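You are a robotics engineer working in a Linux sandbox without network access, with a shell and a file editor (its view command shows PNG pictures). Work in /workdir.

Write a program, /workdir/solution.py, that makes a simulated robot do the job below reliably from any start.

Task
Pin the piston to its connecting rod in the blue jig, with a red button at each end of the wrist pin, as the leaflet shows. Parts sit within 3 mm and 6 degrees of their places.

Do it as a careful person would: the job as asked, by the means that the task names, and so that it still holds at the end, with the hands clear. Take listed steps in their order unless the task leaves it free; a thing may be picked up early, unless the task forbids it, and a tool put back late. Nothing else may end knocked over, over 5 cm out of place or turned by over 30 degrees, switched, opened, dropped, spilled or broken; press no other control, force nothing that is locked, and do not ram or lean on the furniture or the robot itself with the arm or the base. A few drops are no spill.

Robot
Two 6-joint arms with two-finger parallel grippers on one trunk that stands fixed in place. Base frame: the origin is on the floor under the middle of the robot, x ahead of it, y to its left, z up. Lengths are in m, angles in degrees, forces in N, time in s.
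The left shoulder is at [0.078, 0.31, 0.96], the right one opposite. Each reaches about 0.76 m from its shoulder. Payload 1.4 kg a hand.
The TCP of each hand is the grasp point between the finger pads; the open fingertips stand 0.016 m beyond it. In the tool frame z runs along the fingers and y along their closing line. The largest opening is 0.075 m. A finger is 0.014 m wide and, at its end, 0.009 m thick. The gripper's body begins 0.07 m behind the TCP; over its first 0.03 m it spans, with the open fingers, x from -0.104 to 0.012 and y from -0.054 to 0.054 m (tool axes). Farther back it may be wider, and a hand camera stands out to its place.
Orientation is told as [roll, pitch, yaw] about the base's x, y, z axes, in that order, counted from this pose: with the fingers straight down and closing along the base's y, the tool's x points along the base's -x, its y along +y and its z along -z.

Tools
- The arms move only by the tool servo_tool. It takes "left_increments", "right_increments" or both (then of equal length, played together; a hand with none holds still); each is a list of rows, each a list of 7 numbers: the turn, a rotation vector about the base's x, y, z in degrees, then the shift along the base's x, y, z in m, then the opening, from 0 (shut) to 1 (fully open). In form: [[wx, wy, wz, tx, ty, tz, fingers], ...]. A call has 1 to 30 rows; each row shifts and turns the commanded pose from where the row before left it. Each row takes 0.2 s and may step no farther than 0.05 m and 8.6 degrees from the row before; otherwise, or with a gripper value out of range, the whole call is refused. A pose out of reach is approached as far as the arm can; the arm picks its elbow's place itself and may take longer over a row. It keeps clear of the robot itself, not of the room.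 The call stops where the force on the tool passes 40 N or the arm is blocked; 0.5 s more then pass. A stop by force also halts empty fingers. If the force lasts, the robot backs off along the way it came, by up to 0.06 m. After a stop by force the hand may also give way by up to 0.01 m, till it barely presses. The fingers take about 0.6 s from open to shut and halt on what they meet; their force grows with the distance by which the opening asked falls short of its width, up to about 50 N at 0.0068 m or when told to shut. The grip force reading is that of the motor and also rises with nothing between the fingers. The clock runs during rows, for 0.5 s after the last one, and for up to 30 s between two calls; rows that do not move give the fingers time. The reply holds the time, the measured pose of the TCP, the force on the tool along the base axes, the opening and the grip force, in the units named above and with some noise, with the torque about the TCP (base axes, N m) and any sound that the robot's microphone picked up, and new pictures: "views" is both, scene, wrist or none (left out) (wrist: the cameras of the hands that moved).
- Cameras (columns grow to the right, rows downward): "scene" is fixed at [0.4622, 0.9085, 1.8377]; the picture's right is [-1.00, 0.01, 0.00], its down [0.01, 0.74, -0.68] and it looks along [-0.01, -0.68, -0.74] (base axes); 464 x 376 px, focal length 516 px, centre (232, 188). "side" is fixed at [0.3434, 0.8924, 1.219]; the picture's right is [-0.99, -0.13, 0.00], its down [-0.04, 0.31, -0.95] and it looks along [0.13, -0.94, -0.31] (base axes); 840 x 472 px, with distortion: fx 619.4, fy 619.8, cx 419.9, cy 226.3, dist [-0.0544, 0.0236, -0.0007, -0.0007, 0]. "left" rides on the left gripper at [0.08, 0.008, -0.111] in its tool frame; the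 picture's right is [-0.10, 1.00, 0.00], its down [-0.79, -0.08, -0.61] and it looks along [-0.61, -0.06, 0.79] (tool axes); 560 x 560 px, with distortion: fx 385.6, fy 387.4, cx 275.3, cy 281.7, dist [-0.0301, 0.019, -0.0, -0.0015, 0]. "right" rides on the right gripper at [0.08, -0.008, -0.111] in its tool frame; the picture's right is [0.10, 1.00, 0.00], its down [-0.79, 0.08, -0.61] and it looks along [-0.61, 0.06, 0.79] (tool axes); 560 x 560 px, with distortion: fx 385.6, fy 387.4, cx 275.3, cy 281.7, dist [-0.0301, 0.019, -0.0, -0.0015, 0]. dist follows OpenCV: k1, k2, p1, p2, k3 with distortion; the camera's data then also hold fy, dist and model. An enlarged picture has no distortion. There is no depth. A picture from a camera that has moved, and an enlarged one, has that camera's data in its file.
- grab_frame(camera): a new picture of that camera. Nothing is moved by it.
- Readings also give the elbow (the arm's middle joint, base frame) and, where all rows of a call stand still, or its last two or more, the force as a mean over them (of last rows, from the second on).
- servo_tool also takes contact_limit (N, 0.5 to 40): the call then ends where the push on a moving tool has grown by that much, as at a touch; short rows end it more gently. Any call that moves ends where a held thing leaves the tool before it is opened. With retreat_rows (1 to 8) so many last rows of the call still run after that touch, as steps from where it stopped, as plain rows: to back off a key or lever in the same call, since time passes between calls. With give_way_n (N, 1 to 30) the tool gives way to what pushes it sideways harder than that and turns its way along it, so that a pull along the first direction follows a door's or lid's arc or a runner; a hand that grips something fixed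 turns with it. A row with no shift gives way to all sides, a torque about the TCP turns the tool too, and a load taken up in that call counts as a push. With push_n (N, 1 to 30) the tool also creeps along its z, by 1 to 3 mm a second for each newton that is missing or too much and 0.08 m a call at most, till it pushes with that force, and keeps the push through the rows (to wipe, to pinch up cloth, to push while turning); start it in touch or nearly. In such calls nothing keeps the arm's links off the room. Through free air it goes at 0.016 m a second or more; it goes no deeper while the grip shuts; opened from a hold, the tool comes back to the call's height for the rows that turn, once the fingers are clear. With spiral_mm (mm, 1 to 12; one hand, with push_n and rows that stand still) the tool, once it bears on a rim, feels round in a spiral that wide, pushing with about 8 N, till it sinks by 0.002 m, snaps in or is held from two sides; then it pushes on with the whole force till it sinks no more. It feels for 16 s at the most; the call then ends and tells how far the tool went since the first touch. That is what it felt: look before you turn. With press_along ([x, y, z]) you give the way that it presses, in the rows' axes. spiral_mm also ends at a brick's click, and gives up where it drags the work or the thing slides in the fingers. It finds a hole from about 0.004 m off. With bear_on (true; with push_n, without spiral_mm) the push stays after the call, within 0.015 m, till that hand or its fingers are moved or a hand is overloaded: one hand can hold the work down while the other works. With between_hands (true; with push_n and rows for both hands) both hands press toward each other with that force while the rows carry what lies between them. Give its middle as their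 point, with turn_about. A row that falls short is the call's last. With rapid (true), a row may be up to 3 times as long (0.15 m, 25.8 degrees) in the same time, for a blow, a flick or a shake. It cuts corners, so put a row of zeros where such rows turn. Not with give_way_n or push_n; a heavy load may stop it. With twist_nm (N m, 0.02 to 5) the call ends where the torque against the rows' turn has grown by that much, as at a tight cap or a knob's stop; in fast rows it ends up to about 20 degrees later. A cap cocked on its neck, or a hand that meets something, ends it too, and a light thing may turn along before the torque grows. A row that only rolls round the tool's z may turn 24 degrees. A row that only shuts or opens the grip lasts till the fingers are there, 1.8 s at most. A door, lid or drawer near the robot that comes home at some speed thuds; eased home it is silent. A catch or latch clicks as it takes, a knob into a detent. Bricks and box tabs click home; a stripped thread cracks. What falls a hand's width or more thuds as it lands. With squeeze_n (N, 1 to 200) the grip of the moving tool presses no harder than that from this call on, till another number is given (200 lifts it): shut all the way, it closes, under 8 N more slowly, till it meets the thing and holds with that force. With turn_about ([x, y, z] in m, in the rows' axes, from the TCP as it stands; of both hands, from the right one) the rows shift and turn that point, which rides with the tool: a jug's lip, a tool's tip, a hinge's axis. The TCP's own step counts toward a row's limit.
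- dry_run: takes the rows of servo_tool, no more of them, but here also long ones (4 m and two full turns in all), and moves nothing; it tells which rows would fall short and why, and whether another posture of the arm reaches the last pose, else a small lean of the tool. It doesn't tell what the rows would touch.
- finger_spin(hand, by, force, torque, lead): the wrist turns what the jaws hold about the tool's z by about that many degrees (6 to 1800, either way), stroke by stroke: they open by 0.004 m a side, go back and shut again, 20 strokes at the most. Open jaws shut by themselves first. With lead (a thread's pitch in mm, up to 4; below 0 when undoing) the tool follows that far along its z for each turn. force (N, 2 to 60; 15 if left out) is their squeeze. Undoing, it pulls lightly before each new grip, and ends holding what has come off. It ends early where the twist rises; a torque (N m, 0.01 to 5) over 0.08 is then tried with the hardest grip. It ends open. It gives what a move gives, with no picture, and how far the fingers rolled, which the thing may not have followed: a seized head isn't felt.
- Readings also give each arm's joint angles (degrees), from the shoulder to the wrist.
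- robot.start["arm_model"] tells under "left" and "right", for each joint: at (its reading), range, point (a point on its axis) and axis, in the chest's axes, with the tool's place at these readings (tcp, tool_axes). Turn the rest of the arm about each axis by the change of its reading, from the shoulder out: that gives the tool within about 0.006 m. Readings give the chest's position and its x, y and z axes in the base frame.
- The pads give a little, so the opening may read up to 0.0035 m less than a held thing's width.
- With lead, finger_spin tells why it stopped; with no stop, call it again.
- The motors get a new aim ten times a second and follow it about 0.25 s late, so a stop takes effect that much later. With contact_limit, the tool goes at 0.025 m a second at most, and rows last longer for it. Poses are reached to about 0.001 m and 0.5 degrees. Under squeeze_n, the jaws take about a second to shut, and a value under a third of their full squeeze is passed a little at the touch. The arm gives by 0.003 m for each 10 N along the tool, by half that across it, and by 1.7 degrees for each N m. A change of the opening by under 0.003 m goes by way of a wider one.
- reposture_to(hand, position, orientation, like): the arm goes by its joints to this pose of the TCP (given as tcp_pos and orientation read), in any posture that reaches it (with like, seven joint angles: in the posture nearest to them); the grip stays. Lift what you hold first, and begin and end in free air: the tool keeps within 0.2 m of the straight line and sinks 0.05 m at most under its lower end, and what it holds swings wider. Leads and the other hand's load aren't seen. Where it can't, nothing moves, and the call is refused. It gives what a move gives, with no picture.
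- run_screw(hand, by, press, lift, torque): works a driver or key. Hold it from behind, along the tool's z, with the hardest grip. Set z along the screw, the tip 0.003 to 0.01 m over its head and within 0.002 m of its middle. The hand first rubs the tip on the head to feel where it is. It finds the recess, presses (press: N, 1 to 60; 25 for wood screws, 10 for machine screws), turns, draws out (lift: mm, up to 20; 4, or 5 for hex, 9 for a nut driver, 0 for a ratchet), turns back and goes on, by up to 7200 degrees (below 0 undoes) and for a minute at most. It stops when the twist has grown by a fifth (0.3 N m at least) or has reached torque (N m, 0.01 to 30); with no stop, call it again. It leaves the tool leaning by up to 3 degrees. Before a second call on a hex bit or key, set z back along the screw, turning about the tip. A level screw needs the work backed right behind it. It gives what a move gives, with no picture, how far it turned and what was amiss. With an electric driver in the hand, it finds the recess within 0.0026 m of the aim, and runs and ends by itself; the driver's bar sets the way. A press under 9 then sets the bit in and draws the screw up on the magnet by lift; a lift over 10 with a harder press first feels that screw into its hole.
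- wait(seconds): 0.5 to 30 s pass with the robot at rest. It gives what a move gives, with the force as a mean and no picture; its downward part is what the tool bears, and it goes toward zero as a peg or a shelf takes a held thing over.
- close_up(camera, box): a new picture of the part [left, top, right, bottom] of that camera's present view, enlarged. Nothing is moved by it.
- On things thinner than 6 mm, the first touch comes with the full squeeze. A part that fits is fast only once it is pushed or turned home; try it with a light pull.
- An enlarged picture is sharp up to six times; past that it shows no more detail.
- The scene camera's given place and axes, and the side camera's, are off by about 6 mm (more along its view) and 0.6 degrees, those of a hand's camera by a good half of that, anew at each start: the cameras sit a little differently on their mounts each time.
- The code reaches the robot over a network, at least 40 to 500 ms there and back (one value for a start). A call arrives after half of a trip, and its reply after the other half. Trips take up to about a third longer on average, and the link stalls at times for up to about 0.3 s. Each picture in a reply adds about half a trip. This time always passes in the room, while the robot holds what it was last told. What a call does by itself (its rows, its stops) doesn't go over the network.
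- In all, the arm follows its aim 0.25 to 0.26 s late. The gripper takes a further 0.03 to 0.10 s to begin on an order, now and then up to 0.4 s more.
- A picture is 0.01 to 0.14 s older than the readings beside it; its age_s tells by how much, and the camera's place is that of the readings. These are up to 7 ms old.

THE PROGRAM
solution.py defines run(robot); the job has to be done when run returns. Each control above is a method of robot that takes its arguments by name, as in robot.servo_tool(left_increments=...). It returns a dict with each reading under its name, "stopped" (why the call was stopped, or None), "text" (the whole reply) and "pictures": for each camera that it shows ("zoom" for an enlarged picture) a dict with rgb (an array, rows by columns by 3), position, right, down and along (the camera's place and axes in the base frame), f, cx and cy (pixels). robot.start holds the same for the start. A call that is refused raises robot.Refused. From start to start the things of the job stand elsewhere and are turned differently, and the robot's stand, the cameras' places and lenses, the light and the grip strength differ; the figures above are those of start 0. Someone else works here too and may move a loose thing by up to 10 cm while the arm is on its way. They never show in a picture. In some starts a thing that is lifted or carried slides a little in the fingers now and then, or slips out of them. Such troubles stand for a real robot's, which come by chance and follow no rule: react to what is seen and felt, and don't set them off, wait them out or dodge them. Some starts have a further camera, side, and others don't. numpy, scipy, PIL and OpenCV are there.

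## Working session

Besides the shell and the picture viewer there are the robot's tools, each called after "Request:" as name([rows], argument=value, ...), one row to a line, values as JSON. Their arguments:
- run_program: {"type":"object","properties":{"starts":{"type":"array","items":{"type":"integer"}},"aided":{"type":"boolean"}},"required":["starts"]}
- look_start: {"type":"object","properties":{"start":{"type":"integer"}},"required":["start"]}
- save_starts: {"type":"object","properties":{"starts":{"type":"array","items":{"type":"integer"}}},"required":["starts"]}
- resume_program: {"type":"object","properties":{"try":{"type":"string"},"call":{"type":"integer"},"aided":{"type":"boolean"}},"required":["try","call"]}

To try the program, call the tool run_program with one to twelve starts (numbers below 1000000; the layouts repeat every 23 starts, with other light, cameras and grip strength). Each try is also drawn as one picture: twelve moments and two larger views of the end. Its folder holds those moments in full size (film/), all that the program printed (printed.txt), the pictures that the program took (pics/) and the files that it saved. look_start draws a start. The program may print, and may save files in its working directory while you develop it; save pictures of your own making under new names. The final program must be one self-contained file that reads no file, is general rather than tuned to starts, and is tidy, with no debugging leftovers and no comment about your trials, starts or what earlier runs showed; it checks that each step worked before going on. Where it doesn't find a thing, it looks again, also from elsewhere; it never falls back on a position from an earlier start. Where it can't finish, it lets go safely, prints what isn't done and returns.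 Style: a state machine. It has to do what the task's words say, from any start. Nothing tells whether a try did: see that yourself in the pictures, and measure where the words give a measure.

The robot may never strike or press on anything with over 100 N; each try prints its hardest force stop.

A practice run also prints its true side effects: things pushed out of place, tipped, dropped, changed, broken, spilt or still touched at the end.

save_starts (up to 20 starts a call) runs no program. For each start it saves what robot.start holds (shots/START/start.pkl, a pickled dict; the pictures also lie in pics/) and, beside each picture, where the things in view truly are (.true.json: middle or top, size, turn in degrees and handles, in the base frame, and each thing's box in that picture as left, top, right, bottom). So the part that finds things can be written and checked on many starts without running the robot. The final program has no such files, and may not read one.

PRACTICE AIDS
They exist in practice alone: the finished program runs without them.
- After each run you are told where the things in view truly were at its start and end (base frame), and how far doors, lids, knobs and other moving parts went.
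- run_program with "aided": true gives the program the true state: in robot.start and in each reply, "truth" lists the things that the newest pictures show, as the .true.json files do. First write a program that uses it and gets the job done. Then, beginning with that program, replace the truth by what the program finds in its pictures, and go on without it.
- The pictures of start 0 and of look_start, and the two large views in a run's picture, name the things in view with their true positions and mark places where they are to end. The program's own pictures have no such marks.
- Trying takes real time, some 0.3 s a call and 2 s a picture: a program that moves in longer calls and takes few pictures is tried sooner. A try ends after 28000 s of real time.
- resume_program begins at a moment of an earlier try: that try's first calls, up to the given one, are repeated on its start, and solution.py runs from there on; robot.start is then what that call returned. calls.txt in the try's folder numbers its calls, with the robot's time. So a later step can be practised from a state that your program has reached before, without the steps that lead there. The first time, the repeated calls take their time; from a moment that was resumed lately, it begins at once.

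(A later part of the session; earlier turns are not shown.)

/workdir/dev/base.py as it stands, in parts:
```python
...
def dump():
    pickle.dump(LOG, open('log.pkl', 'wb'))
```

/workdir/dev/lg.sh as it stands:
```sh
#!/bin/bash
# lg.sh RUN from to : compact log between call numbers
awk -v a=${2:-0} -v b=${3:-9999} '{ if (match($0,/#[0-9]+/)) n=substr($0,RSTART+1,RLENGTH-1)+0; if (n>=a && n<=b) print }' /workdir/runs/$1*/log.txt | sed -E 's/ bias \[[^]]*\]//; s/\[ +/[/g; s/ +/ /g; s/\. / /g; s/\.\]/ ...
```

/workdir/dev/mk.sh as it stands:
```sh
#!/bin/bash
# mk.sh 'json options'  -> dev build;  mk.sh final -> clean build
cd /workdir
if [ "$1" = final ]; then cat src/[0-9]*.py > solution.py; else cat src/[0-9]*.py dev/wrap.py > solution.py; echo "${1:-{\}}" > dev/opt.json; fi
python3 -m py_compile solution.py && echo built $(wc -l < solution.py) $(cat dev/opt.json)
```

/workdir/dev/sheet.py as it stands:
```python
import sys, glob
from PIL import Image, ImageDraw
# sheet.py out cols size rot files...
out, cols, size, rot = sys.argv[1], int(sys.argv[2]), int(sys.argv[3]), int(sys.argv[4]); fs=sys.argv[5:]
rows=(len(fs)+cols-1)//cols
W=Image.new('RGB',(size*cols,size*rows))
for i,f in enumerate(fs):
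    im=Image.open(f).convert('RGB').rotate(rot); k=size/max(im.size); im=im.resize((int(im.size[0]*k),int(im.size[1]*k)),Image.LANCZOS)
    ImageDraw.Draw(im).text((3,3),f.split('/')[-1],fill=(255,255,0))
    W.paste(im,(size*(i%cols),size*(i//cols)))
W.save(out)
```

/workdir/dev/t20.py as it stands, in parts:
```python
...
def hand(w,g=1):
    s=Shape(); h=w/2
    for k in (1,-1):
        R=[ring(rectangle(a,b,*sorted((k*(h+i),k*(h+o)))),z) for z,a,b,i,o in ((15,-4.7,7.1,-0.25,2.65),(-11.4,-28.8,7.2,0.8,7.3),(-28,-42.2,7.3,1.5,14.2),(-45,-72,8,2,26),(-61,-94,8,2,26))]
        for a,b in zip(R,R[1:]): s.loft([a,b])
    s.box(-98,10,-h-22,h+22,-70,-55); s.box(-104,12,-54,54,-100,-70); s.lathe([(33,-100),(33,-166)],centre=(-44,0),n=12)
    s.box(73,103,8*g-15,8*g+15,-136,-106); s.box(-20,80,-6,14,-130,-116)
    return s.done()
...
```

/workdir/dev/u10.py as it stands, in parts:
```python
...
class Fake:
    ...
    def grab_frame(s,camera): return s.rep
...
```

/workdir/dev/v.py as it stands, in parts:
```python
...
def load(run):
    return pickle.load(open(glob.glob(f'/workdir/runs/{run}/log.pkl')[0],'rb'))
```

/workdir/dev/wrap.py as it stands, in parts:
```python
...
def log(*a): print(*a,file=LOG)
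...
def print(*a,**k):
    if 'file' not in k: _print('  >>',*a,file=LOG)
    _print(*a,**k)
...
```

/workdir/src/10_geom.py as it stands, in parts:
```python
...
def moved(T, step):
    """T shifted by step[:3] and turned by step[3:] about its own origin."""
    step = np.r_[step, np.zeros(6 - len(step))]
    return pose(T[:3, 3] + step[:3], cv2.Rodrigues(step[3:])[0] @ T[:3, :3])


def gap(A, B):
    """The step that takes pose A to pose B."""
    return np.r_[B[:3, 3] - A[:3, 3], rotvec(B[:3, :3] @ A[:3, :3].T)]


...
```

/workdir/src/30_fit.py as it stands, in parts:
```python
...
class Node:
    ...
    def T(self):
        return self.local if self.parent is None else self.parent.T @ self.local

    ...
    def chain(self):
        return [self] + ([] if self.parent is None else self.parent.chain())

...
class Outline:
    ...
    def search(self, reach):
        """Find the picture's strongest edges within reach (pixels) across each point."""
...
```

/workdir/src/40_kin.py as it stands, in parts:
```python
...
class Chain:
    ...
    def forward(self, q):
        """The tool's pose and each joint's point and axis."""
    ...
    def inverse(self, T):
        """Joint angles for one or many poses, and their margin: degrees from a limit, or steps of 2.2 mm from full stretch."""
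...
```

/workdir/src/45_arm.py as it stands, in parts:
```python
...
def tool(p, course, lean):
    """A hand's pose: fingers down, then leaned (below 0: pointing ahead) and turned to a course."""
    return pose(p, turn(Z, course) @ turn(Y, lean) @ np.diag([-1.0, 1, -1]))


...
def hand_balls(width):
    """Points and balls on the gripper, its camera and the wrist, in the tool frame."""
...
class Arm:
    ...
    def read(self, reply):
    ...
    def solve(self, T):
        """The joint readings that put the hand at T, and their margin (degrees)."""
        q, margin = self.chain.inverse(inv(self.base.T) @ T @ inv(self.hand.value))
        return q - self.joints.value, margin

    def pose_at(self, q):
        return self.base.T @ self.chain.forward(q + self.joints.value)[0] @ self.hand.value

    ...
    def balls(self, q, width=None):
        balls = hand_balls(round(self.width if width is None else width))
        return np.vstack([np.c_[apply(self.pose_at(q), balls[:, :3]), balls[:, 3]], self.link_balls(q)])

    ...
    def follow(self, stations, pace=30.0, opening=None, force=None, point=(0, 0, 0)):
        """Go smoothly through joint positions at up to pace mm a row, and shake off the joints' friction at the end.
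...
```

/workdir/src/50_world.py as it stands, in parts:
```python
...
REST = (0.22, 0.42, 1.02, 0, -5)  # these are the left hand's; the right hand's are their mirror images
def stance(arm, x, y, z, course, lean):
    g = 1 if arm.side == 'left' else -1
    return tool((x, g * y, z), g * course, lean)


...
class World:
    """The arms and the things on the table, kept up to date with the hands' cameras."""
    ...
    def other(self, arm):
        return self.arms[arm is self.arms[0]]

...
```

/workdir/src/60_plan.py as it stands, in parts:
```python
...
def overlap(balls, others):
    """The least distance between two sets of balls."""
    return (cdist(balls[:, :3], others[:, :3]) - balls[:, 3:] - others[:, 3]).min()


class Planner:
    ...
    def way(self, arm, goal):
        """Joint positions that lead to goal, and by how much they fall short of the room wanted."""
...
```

```bash
cd /workdir; dev/lg.sh 026_start99 0 400 | sed -E 's/ err \[.*//'
```

```text
== choose #112 t=0 cpu=1 step 2
== fetch #112 t=0 cpu=1 step 2
 route 0.4s r w50 (0.43 -0.15 lean 40 to 76)->(0.51 0.04 lean 40 to 3)
 way r 0.1s to (0.42 -0.16 lean 40 to 76) n1 lack 0
 move #114 r want [-88.6 -219.2 -75.6] left [2.4 -4.9 0 ] 1.2d F [0 -0.1 1.2] w66.1
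 look #115 0.4s jig0.78/0.7 pis0.66/0.8 cra0.78/0.6 str0.73/0.8 rod0.72/0.9 but0.58/1.0 pin0.78/0.5
 move #116 r want [-4.2 7.9 -33.3] left [3 0.2 1.8] 0.2d F [-0.7 0.8 -1.5] w66.1
 look #117 0.4s jig0.78/0.6 pis0.66/0.5 cra0.71/0.5 str0.76/0.9 rod0.72/0.8 but0.54/1.0 pin0.83/0.1
 move #118 r want [0.8 9.2 -16.6] left [0.7 -1 1 ] 0.2d F [-1.2 -0.7 -0.5] w66.1
 look #119 0.4s jig0.78/0.5 pis0.65/0.3 cra0.78/0.4 str0.78/0.9 rod0.74/0.7 but0.54/1.0
 move #120 r want [-1 3.3 0.4] left [1.8 -0.5 1.2] 0.4d F [-1.6 -0.3 1.1] w66.1
 look #121 0.4s jig0.77/0.5 pis0.69/0.3 cra0.76/0.4 str0.76/0.9 rod0.74/0.7 but0.57/1.0
 move #124 r want [0 0 50] left [0.5 -1.5 1.1] 0.5d F [-1.7 -0.9 -4.4] w51.7
== carry #124 t=457 cpu=3 step 2
 look #125 0.4s jig0.81/0.4 pis0.66/0.6 cra0.74/0.3 rod0.77/0.6 pin0.65/0.1
 route 0.4s r w52 (0.42 -0.14 lean 38 to 76)->(0.51 0.04 lean 40 to 3)
== present #125 t=457 cpu=4 step 2
 way r 1.2s to (0.51 -0.02 lean 40 to 3) n5 lack 20
 way l 0.1s to (0.22 0.42 lean 5 to -0) n1 lack 0
 move #127 l want [-324.7 220.4 138.3] left [-2.6 -1 -0.1] 0.4d F [0.8 0.4 -0.7] w68.6
 way r 0.8s to (0.51 -0.02 lean 40 to 3) n5 lack 0
 move #132 r want [87.8 126.4 30.4] left [-1.3 -4.2 3.8] 0.4d F [0.9 -0.1 -6 ] w51.7
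 way l 0.0s to (0.48 0.20 lean 26 to -30) n1 lack 0
 move #134 l want [254.2 -219 -82.2] left [0.4 0.8 -0.6] 0.2d F [1.7 -0.6 0.3] w74.8
 look #136 0.6s jig0.74/1.0 pis0.74/1.0 rod0.73/1.4
 look #138 0.7s jig0.76/0.9 pis0.76/1.0 rod0.76/1.4
 offset depth 52.1 (mouth 36) aside [0 0 19.2] tilt 1.6
 move #139 r want [-0.3 3.7 -20.1] left [0.6 -0.7 0 ] 0.1d F [-0.7 -0.4 -6.6] w51.7
 look #141 0.8s jig0.76/0.8 pis0.76/1.0 rod0.78/1.3
 offset depth 49.2 (mouth 36) aside [0 0 -1.2] tilt 0.3
== slide #141 t=525 cpu=9 step 2
 move #142 r want [-0.7 7.8 1 ] left [0.8 -1.7 -0.8] 0.2d F [1 0 -5.9] w51.7
 look #144 0.7s jig0.78/0.8 pis0.75/1.0 rod0.78/1.3
 offset depth 41.2 (mouth 36) aside [0 0.6 -0.1] tilt 0.2
 move #145 r want [-1 15.1 0.2] left [0.9 -0.9 -0.2] 0.3d F [0.9 0.7 -7 ] w51.7
 look #147 0.8s jig0.78/0.8 pis0.77/1.0 rod0.78/1.2
 offset depth 25.6 (mouth 36) aside [0 -0.2 -0.6] tilt 0.2
 move #148 r want [-0.7 13.7 0.9] left [0 0.5 -1.3] 0.4d F [3.6 4.3 -6 ] w51.7
 look #150 0.7s jig0.79/0.8 pis0.77/1.1 rod0.78/1.1
 offset depth 14.0 (mouth 36) aside [0 2.1 -0.5] tilt 0.3
 move #151 r want [-1.6 1.7 -0.1] left [0.7 -0.4 -0.9] 0.2d F [0.5 0.5 -5.9] w51.7
 look #153 0.7s jig0.79/0.8 pis0.78/1.1 rod0.79/1.1
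 offset depth 12.4 (mouth 36) aside [0 -0.6 -0.1] tilt 0.2
 TEXT 154 right hand out of reach, approached as far as the arm can: row 4 (row 4: the arm would meet the robot's body; short by 0.0 m and 0.0 degrees)
 move #154 r want [0 12.4 -0.2] left [1.5 9.4 -1.5] 0.5d F [-5.4 -5.2 -5 ] w51.7
 look #156 0.7s jig0.80/0.8 pis0.78/1.1 rod0.77/1.1
 offset depth 10.4 (mouth 36) aside [0 -0.4 1.4] tilt 0.4
 TEXT 157 right hand out of reach, approached as far as the arm can: row 2 (row 2: the arm would meet the robot's body; short by 0.004 m and 0.0 degrees)
 move #157 r want [-0.5 10.4 -2.3] left [-0.9 10.1 -2.9] 0.3d F [-1.6 -1.6 -5.3] w51.7
 look #159 0.8s jig0.80/0.8 pis0.78/1.1 rod0.78/1.1
 offset depth 10.3 (mouth 36) aside [0 -0.6 1 ] tilt 0.4
 TEXT 160 right hand out of reach, approached as far as the arm can: row 2 (row 2: the arm would meet the robot's body; short by 0.004 m and 0.0 degrees)
 move #160 r want [-0.3 10.4 -1.9] left [0 10.4 -1 ] 0.4d F [-2.5 -1.8 -4.6] w51.7
 look #162 0.7s jig0.80/0.8 pis0.78/1.1 rod0.77/1.1
 offset depth 10.3 (mouth 36) aside [0 -0.5 0.7] tilt 0.4
 TEXT 163 right hand out of reach, approached as far as the arm can: row 2 (row 2: the arm would meet the robot's body; short by 0.005 m and 0.0 degrees)
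 move #163 r want [-0.3 10.3 -1.7] left [0.2 10.7 -0.6] 0.6d F [-4.1 -5.4 -4.3] w51.7
 look #165 0.9s jig0.79/0.8 pis0.78/1.1 rod0.78/1.1
 offset depth 10.4 (mouth 36) aside [0 -0.7 -0.4] tilt 0.5
 TEXT 166 right hand out of reach, approached as far as the arm can: row 2 (row 2: the arm would meet the robot's body; short by 0.004 m and 0.0 degrees)
 move #166 r want [0 10.4 -0.8] left [-1.3 10.4 -0.8] 0.3d F [-3.4 -3.7 -4 ] w51.7
 look #168 0.8s jig0.79/0.8 pis0.78/1.1 rod0.78/1.1
 offset depth 9.6 (mouth 36) aside [0 -0.2 -0.4] tilt 0.3
 move #169 r want [0 0 0] left [-0.4 -0.7 3.8] 0.3d F [-1.8 -1 3.4] push [0 0 0] w51.7
 move #171 r want [-16.4 -0.7 47.2] left [3.2 2.6 15.2] 1.9d F [0.2 -0.7 -1.4] w63.4
== check #171 t=584 cpu=17 step 2
 look #173 0.8s jig0.78/0.9 pis0.77/1.1 rod0.77/1.3
 offset depth 8.1 (mouth 36) aside [0 0.9 -0.5] tilt 0.3
 >> Setback: the rod does not sit right.
== recover #173 t=584 cpu=18 step 2
 move #174 r want [-11.2 -0.1 33.1] left [3.2 2.8 0.6] 0.7d F [3.6 3.8 0.2] w63.4
== choose #174 t=591 cpu=18 step 2
== fetch #174 t=591 cpu=18 step 2
 route 0.5s r w50 (0.51 0.03 lean 40 to 3)->(0.51 0.04 lean 40 to 2)
 way r 0.0s to (0.50 0.03 lean 40 to 3) n1 lack 0
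 move #175 r want [12.9 7.6 -10.1] left [0.9 -1.7 1.3] 0.4d F [1.5 1.2 0.6] w65.6
 look #176 0.4s jig0.80/0.5 pis0.72/0.2 rod0.74/0.8
 move #177 r want [11 0 -28.3] left [1.6 -1.7 1 ] 0.1d F [-1.9 -2.3 -0.3] w65.6
 look #178 0.4s jig0.80/0.5 pis0.80/0.1 rod0.75/0.7
 move #179 r want [6 1.3 -15.6] left [1.3 -0.3 1.5] 0.4d F [-0.4 -0.2 -0.7] w65.6
 look #180 0.3s jig0.77/0.5 pis0.80/0.1 rod0.79/0.6
 move #181 r want [1.1 -1 1.1] left [0.8 -0.3 0.5] 0.3d F [-0.3 0.6 -0.3] w65.6
 look #182 0.5s jig0.77/0.5 pis0.82/0.1 rod0.78/0.6
 move #184 r want [0 0 50] left [15.9 13.7 15 ] 4.8d F [-0.4 -0.8 -10 ] w51.8
== carry #184 t=623 cpu=21 step 2
 look #185 0.4s jig0.81/0.5 pis0.55/0.1 rod0.80/0.6
 route 0.3s r w52 (0.50 0.02 lean 37 to -2)->(0.51 0.04 lean 52 to 2)
== present #185 t=623 cpu=21 step 2
 way r 0.4s to (0.51 -0.02 lean 52 to 2) n5 lack 6
 way l 0.1s to (0.22 0.42 lean 5 to -0) n1 lack 0
 move #187 l want [-256.6 219.2 81.8] left [0.2 -1.3 -0.9] 0.5d F [-0.9 -1.3 -1.7] w74.8
 way r 0.5s to (0.51 -0.02 lean 52 to 2) n5 lack 6
 move #192 r want [13.4 -30.5 -7.4] left [-3.2 -4.2 -6.1] 1.8d F [0.3 -1.1 -6.2] w51.8
 way l 0.1s to (0.48 0.20 lean 26 to -30) n1 lack 0
 move #194 l want [259.6 -217.9 -84.4] left [1 1.4 0.4] 0.1d F [3.6 -0.7 0.5] w74.8
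 look #196 1.2s jig0.76/1.0 pis0.74/1.0 rod0.73/1.3
 look #198 0.8s jig0.79/0.9 pis0.76/1.0 rod0.77/1.3
 offset depth 49.1 (mouth 36) aside [0 5.1 32.1] tilt 2.4
 move #199 r want [-5.3 0.6 -30.1] left [-0.7 -3.2 -1.5] 0.6d F [1.3 0.5 -5.8] w51.8
 look #201 0.8s jig0.75/0.8 pis0.77/1.0 rod0.79/1.3
 offset depth 46.2 (mouth 36) aside [0 1.6 1.3] tilt 0.5
== slide #201 t=690 cpu=27 step 2
 move #202 r want [-1.9 4.8 0.2] left [0.2 -0.4 0.1] 0.2d F [-0.3 -0.9 -6.7] w51.8
 look #204 0.8s jig0.74/0.8 pis0.77/1.0 rod0.79/1.2
 offset depth 41.0 (mouth 36) aside [0 0.6 0 ] tilt 0.2
 move #205 r want [-0.9 14.9 0.1] left [1.7 -1.1 -1 ] 0.4d F [-0.4 0.1 -5.5] w51.8
 look #207 0.9s jig0.74/0.8 pis0.77/1.0 rod0.79/1.1
 offset depth 26.1 (mouth 36) aside [0 -1 0.1] tilt 0.3
 move #208 r want [0.4 14.1 0.6] left [2.8 -0.1 -1.6] 0.4d F [0.4 -0.7 -7.1] w51.8
 look #210 0.8s jig0.75/0.8 pis0.77/1.1 rod0.79/1.0
 offset depth 13.1 (mouth 36) aside [0 -1.1 0.6] tilt 0.2
 move #211 r want [0.8 13.1 -0.5] left [2.4 -0.2 -1.5] 0.4d F [-2.5 -1.9 -5.3] w51.8
 look #213 0.9s jig0.75/0.8 pis0.77/1.1 rod0.78/0.9
 offset depth 0.6 (mouth 36) aside [0 -0.6 0.6] tilt 0.3
 move #214 r want [1.3 0.4 -0.3] left [1.4 0 -0.4] 0.1d F [2.6 1.6 -5.6] w51.8
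 look #216 0.9s jig0.75/0.8 pis0.77/1.1 rod0.78/0.9
 offset depth 0.1 (mouth 36) aside [0 -1.5 -0.1] tilt 0.1
 move #217 r want [1.2 0.2 -0.2] left [0.6 0 0.2] 0.4d F [-1.2 -1.8 -6.7] w51.8
 look #219 1.0s jig0.75/0.8 pis0.78/1.2 rod0.78/0.9
 offset depth -0.8 (mouth 36) aside [0 -0.9 0 ] tilt 0.3
 move #220 r want [1.1 -0.8 0.2] left [0.7 -0.8 0.3] 0.4d F [-1.7 -2.3 -6 ] w51.8
 look #222 0.9s jig0.74/0.8 pis0.78/1.1 rod0.78/0.9
 offset depth -0.7 (mouth 36) aside [0 -1.1 -0.1] tilt 0.6
 move #223 r want [0.1 -0.4 0 ] left [-0.5 -0.9 -0.5] 0.3d F [-0.3 0.7 -6.6] w51.8
 look #225 0.7s jig0.74/0.8 pis0.77/1.1 rod0.78/0.9
 offset depth -1.0 (mouth 36) aside [0 0.5 1 ] tilt 0.3
 move #226 r want [0 0 0] left [-0.3 0.3 3.2] 0.5d F [-2.3 -2.7 1.1] push [0 0 0] w51.8
 move #228 r want [-22.7 -0.8 44.5] left [1.5 0 -0.2] 0.7d F [-0.4 -0.2 -1 ] w63.5
== check #228 t=757 cpu=35 step 2
 look #230 1.2s jig0.74/0.8 pis0.78/1.2 rod0.76/1.4
 offset depth -1.3 (mouth 36) aside [0 2.6 -0.5] tilt 0.2
 >> Setback: the rod does not sit right.
== recover #230 t=757 cpu=36 step 2
end 230 757.2 35.991561655
```

```bash
cd /workdir && cat > dev/sc1.py <<'E'
W=JOB.world; L,Rr=W.arms
def probe(tag,d=(0,.004,0)):
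    rep=R.dry_run(right_increments=[[0,0,0,*d,0]]*25); log(tag,np.degrees(Rr.q),rep['text'][:330].replace('\n',' | '))
log('gap',overlap(Rr.balls(Rr.q),L.balls(L.q)), 'at +30mm',overlap(Rr.balls(Rr.solve(moved(Rr.hand.T,.03*Y))[0]),L.balls(L.q)), np.degrees(L.q), L.hand.p, Rr.hand.p)
probe('near')
R.grab_frame(camera='scene'); R.grab_frame(camera='side')
L.follow(JOB.planner.way(L,L.solve(stance(L,*REST))[0])[0])
probe('away')
E
dev/mk.sh '{"resume":"/workdir/runs/026_start99/cp_141.pkl","setbacks":2,"script":"/workdir/dev/sc1.py"}'
```

```text
built 2006 {"resume":"/workdir/runs/026_start99/cp_141.pkl","setbacks":2,"script":"/workdir/dev/sc1.py"}
```

Request:
resume_program(try="026_start99", call=141, aided=true)

```text
start 99: the program ran to its end; ended at 526 s after 0 calls; force stops 0; side effects: new rod is still touched; picture: runs/027_start99/film.png
truly, at the start (base frame, m): red pin button middle [0.461, 0.208, 0.741], turned -95.0 degrees; forged piston middle [0.518, 0.348, 0.78], turned -2.0 degrees; bushed connecting rod middle [0.369, -0.091, 0.742], turned -16.0 degrees; steel wrist pin middle [0.331, 0.1, 0.761], turned -19.0 degrees; red pin button middle [0.464, 0.044, 0.739], turned -80.0 degrees; scrap tray middle [0.425, 0.53, 0.744], turned -90.0 degrees
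truly, at the end (base frame, m): red pin button middle [0.461, 0.208, 0.741], turned -95.0 degrees; forged piston middle [0.564, 0.184, 0.795], turned -90.0 degrees; bushed connecting rod middle [0.566, 0.044, 0.795], turned -91.0 degrees; steel wrist pin middle [0.331, 0.1, 0.761], turned -19.0 degrees; piston leaflet middle [0.777, 0.019, 0.863], turned -105.0 degrees; scrap tray middle [0.425, 0.53, 0.744], turned -90.0 degrees; rusty gear middle [0.575, 0.57, 0.764], turned -90.0 degrees; gear carton middle [0.575, 0.57, 0.74], turned -90.0 degrees
Traceback (most recent call last):
  File "solution.py", line 2003, in run
    if OPT.get('script'): exec(open(OPT['script']).read(),globals())
                          ~~~~^^^^^^^^^^^^^^^^^^^^^^^^^^^^^^^^^^^^^^
  File "<string>", line 5, in <module>
  File "<string>", line 3, in probe
NameError: name 'R' is not defined. Did you mean: 'Rr'?
```

```bash
cd /workdir; cat runs/027*/log.txt; ls runs/027*/pics; python3 dev/sheet.py pics/a.png 2 840 0 $(ls runs/027*/pics/*_s*.png | tail -2)
```

```text
gap 0.10619322490722616 at +30mm 0.08116466346518472 [ 12.4  23.2  86.5  44.2  79.9 -18.3] [0.5 0.2 0.9] [ 0.5 -0.   0.8]
Traceback (most recent call last):
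  File "solution.py", line 2003, in run
    if OPT.get('script'): exec(open(OPT['script']).read(),globals())
                          ~~~~^^^^^^^^^^^^^^^^^^^^^^^^^^^^^^^^^^^^^^
  File "<string>", line 5, in <module>
  File "<string>", line 3, in probe
NameError: name 'R' is not defined. Did you mean: 'Rr'?

end 141 0 0.968712703
178_zoom.json
178_zoom.pngls: cannot access 'runs/027*/pics/*_s*.png': No such file or directory
Traceback (most recent call last):
AttributeError: '_idat' object has no attribute 'fileno'

During handling of the above exception, another exception occurred:

Traceback (most recent call last):
  File "/workdir/dev/sheet.py", line 11, in <module>
    W.save(out)
    ~~~~~~^^^^^
ValueError: cannot write empty image
```

View /workdir/pics/a.png

```bash
cd /workdir && sed -i 's/^W=JOB.world;/W=JOB.world; R=W.robot;/' dev/sc1.py
```

```text
(no output)
```

Request:
resume_program(try="026_start99", call=141)

```text
start 99: the program ran to its end; ended at 538 s after 6 calls; force stops 0; side effects: new rod is still touched; picture: runs/028_start99/film.png
truly, at the start (base frame, m): red pin button middle [0.461, 0.208, 0.741], turned -95.0 degrees; forged piston middle [0.518, 0.348, 0.78], turned -2.0 degrees; bushed connecting rod middle [0.369, -0.091, 0.742], turned -16.0 degrees; steel wrist pin middle [0.331, 0.1, 0.761], turned -19.0 degrees; red pin button middle [0.464, 0.044, 0.739], turned -80.0 degrees; scrap tray middle [0.425, 0.53, 0.744], turned -90.0 degrees
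truly, at the end (base frame, m): red pin button middle [0.461, 0.208, 0.741], turned -95.0 degrees; forged piston middle [0.564, 0.184, 0.795], turned -90.0 degrees; bushed connecting rod middle [0.566, 0.044, 0.795], turned -91.0 degrees; steel wrist pin middle [0.331, 0.1, 0.761], turned -19.0 degrees; piston leaflet middle [0.777, 0.019, 0.863], turned -105.0 degrees; scrap tray middle [0.425, 0.53, 0.744], turned -90.0 degrees; black cover nut middle [0.507, 0.677, 0.827], turned -90.0 degrees; black cover nut middle [0.542, 0.677, 0.827], turned -90.0 degrees; rusty gear middle [0.575, 0.57, 0.764], turned -90.0 degrees
```

```bash
cd /workdir; cat runs/028*/log.txt; ls runs/028*/pics; python3 dev/sheet.py pics/a.png 2 840 0 $(ls runs/028*/pics/*_s*.png | tail -2)
```

```text
gap 0.10619322490722616 at +30mm 0.08116466346518472 [ 12.4  23.2  86.5  44.2  79.9 -18.3] [0.5 0.2 0.9] [ 0.5 -0.   0.8]
near [ 36.4  46.4  84.5  14.4 113.1  27.5] right hand would fall short: row 12, 13, 14, 15, 16, 17, 18, 19, 20, 21, 22, 23, 24, 25 (row 12: the arm would meet the other arm; short by 0.004 m and 0.0 degrees; no clear posture reaches the last pose from here; it does with the tool turned by [20.0, -2.0, 23.0] degrees about the base axes)
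  way l 0.1s to (0.22 0.42 lean 5 to -0) n1 lack 0
  move #146 l want [-256.8  219.2   81.4] left [-0.4 -1.4 -1.2] 0.5d bias [ 0.3  0.   0.1 -0.2  0.1  0.2] F [-0.1  0.   1. ] w74.6
away [ 36.4  46.4  84.5  14.4 113.1  27.5] every row is in reach
end 147 537.8 0.996337175
179_zoom.json
179_zoom.png
181_scene.json
181_scene.png
182_side.json
182_side.png
```

View /workdir/pics/a.png

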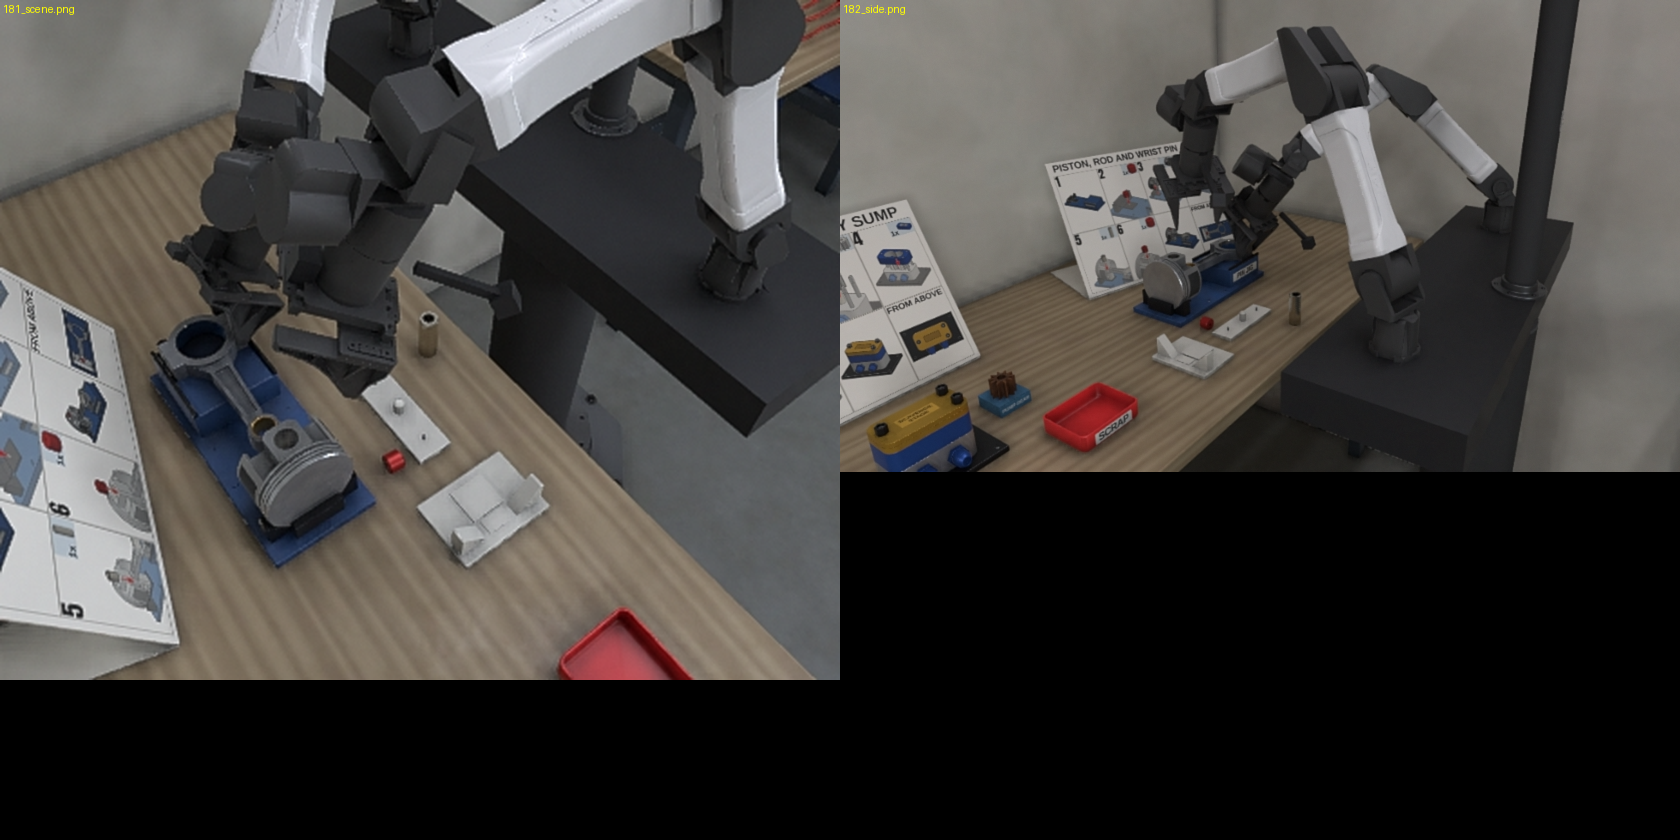

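```bash
cd /workdir && cat > dev/sc1.py <<'E'
import re
W=JOB.world; R=W.robot; L,Rr=W.arms; rng=np.random.default_rng(1); OUT=[]
def ray(arm,T1):
    T0=arm.chain.forward(arm.aim)[0]; g=gap(T0,T1); lo,hi=0,1
    for it in range(2):
        n=24; rows=[[*np.degrees(g[3:]*lo),*(g[:3]*lo)]+[1]]+[[*np.degrees(g[3:]*(hi-lo)/n),*(g[:3]*(hi-lo)/n)]+[1]]*n
        tx=R.dry_run(**{arm.side+'_increments':[[float(v) for v in r] for r in rows]})['text']
        m=re.search(r'\(row (\d+): ([^;]*)',tx)
        if not m: return
        k=int(m.group(1))-1
        if 'meet' not in m.group(2) or k==0: return
        lo,hi=lo+(hi-lo)*(k-1)/n,lo+(hi-lo)*k/n
    q,mg=arm.chain.inverse(moved(T0,g*hi)); OUT.append((arm.side,m.group(2),q,W.other(arm).q.copy(),mg))
Rr.follow([Rr.solve(stance(Rr,*REST))[0]])
for spot in [(0.48,0.2,0.94,-30,-26),(0.42,0.1,0.9,-40,-45),(0.5,0.15,0.88,0,-40),(0.4,0.05,0.9,40,-40),(0.5,0.2,0.9,-90,-35),(0.35,0.1,0.85,-60,-10),(0.52,0.05,0.9,-20,-50)]:
    L.follow([L.solve(stance(L,*spot))[0]])
    for k in range(9):
        ray(Rr,tool(L.hand.p+rng.normal(0,.05,3)-[0.03,0,0],rng.uniform(-40,100),rng.uniform(-50,-10)))
L.follow([L.solve(stance(L,*REST))[0]])
for k in range(40):
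    ray(Rr,tool((rng.uniform(0.05,0.2),rng.uniform(-.4,0.1),rng.uniform(0.74,0.95)),rng.uniform(-60,100),rng.uniform(-55,15)))
pickle.dump((R.start['arm_model'],OUT),open('/workdir/dev/keep.pkl','wb'))
E
dev/mk.sh '{"script":"/workdir/dev/sc1.py"}'
```

```text
built 2006 {"script":"/workdir/dev/sc1.py"}
```

Request:
run_program(starts=[99])

```text
start 99: the program ran to its end; ended at 162 s after 199 calls; force stops 0; side effects: none; picture: runs/029_start99/film.png
truly, at the start (base frame, m): red pin button middle [0.461, 0.208, 0.741], turned -95.0 degrees; forged piston middle [0.518, 0.348, 0.78], turned -2.0 degrees; bushed connecting rod middle [0.369, -0.091, 0.742], turned -16.0 degrees; steel wrist pin middle [0.331, 0.1, 0.761], turned -19.0 degrees; red pin button middle [0.464, 0.044, 0.739], turned -80.0 degrees; scrap tray middle [0.425, 0.53, 0.744], turned -90.0 degrees
truly, at the end (base frame, m): red pin button middle [0.461, 0.208, 0.741], turned -95.0 degrees; forged piston middle [0.518, 0.348, 0.78], turned -2.0 degrees; bushed connecting rod middle [0.369, -0.091, 0.742], turned -16.0 degrees; steel wrist pin middle [0.331, 0.1, 0.761], turned -19.0 degrees; red pin button middle [0.464, 0.044, 0.739], turned -80.0 degrees; scrap tray middle [0.425, 0.53, 0.744], turned -90.0 degrees; black cover nut middle [0.507, 0.677, 0.827], turned -90.0 degrees
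```

```bash
cd /workdir && tail -3 runs/029*/log.txt; cat > dev/w4.py <<'E'
exec(open('/workdir/dev/v.py').read())
class Fake:
    def __init__(s,st): s.start=st
W=World(Fake(pickle.load(open(glob.glob('/workdir/runs/029*/start.pkl')[0],'rb')))); L,R=W.arms
_,OUT=pickle.load(open('/workdir/dev/keep.pkl','rb'))
n=len(hand_balls(75))
def nm(i,b): return 'link%d'%(i-n) if i>=n else 'h(%.0f,%.0f,%.0f)'%tuple(hand_balls(75)[i,:3]*1e3)
for side,why,q,qo,mg in OUT:
    a,b=R.balls(q,75),L.balls(qo,75); D=cdist(a[:,:3],b[:,:3])-a[:,3:]-b[:,3]; i,j=np.unravel_index(D.argmin(),D.shape)
    if 'other' in why: print('arm %.0f'%(D.min()*1e3),nm(i,a),nm(j,b),end=' ; ')
print()
for side,why,q,qo,mg in OUT:
    if 'other' not in why:
        a=R.balls(q,75)[:n+0]; low=a[a[:,2]-a[:,3]<0.93]; i=(low[:,0]-low[:,3]).argmin(); T=R.pose_at(q)
        print(why[-12:],'tcp',T[:3,3].round(2),'minx',(low[i,:3]-[low[i,3],0,0]).round(2),'q',np.degrees(q).round(0))
E
python3 dev/w4.py
```

```text
  move #106 l want [169.8 -48.9  49. ] left [-0.6  0.1 -0.5] 0.4d bias [-0.1 -0.1 -0.4  0.4  0.  -0.1] F [ 0.4 -0.2 -0.7] w75.0
  move #125 l want [-300.6  370.1  119.5] left [ 2.1  1.3 -0.7] 0.3d bias [-0.1  0.2 -0.4  0.1  0.  -0. ] F [ 0.   1.1 -0.4] w75.0
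end 199 134.1 1.869510992
arm -9 h(-61,54,-18) h(-24,-40,-85) ; arm -21 h(-90,-40,-85) h(-68,-40,-85) ; arm 2 h(-92,-27,-62) h(-38,-64,-61) ; arm -10 h(-28,54,-62) h(-60,-54,-62) ; arm -26 h(-44,0,-120) h(-94,-64,-46) ; arm -19 h(-90,0,-85) h(-90,-40,-85) ; arm -21 h(-68,0,-85) h(-90,-40,-85) ; arm -22 h(-90,40,-85) h(-90,-40,-85) ; arm -25 h(-90,0,-85) h(-90,-40,-85) ; arm -11 h(-53,64,-61) h(-68,-40,-85) ; arm -14 h(-90,40,-85) h(-92,-27,-62) ; arm 36 h(7,60,-36) h(-2,-40,-85) ; arm -7 h(-94,64,-46) h(-44,0,-120) ; arm -7 h(-90,40,-85) link15 ; arm -6 h(-82,39,-36) h(-2,-40,-85) ; arm -9 h(-83,64,-61) h(-24,-40,-85) ; arm -6 h(-90,40,-85) link15 ; arm 3 h(-90,40,-85) link15 ; arm 28 h(-53,64,-61) h(-44,0,-185) ; arm 22 h(-98,64,-61) link15 ; arm 9 h(-33,38,6) h(88,8,-118) ; arm 36 h(7,64,-46) h(-2,-40,-85) ; arm 29 h(7,46,16) h(88,-8,-118) ; arm 34 h(7,51,-9) h(88,-8,-118) ; arm -4 h(-61,54,-18) h(88,-8,-118) ; arm -14 h(-28,-54,-62) h(-90,-40,-85) ; arm -14 h(-90,0,-85) h(-90,-40,-85) ; arm -21 h(-68,40,-85) h(-90,-40,-85) ; arm 1 h(-94,64,-46) link15 ; arm 5 h(-38,60,-36) h(-90,-40,-85) ; arm -8 h(-61,39,-18) h(-90,-40,-85) ; arm -14 h(-60,-27,-62) h(-68,-40,-85) ; arm 1 h(-38,60,-36) h(-8,-64,-54) ; arm 17 h(-90,40,-85) link14 ; arm -14 h(-90,0,-85) h(-90,-40,-85) ; arm 3 h(-94,64,-46) h(-46,-40,-85) ; arm -11 h(-77,64,-46) h(-68,-40,-85) ; arm -13 h(-92,27,-62) h(-68,-40,-85) ; arm -17 h(-44,0,-120) h(-83,-64,-61) ; 
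robot's body tcp [0.3  0.05 0.83] minx [0.15 0.08 0.87] q [ 66.  35.  95.  42. 129.  77.]
robot's body tcp [ 0.18 -0.39  0.89] minx [ 0.15 -0.45  0.92] q [-41. -42. 153.  46.  80. -27.]
robot's body tcp [ 0.2  -0.41  0.88] minx [ 0.16 -0.45  0.93] q [-36. -15. 140.  47.  90.  -1.]
robot's body tcp [ 0.13 -0.39  0.88] minx [ 0.11 -0.45  0.92] q [-47. -35. 151.  56.  84. -38.]
robot's body tcp [ 0.19 -0.32  0.87] minx [ 0.13 -0.28  0.93] q [  3. -25. 148.  55.  88. -45.]
robot's body tcp [ 0.09 -0.06  0.93] minx [ 0.07 -0.1   0.92] q [ 79.  -6. 120.  68. 100. 106.]
robot's body tcp [ 0.15 -0.35  0.93] minx [ 0.14 -0.31  0.93] q [-28. -42. 141.  71.  81. -39.]
robot's body tcp [ 0.16 -0.33  0.94] minx [ 0.14 -0.37  0.92] q [-15. -24. 135.  74.  90.  -4.]
robot's body tcp [ 0.17 -0.33  0.9 ] minx [ 0.15 -0.28  0.92] q [-19. -42. 149.  58.  81. -27.]Traceback (most recent call last):
  File "/workdir/dev/w4.py", line 14, in <module>
    a=R.balls(q,75)[:n+0]; low=a[a[:,2]-a[:,3]<0.93]; i=(low[:,0]-low[:,3]).argmin(); T=R.pose_at(q)
                                                        ~~~~~~~~~~~~~~~~~~~~~~~~~~^^
ValueError: attempt to get argmin of an empty sequence
```

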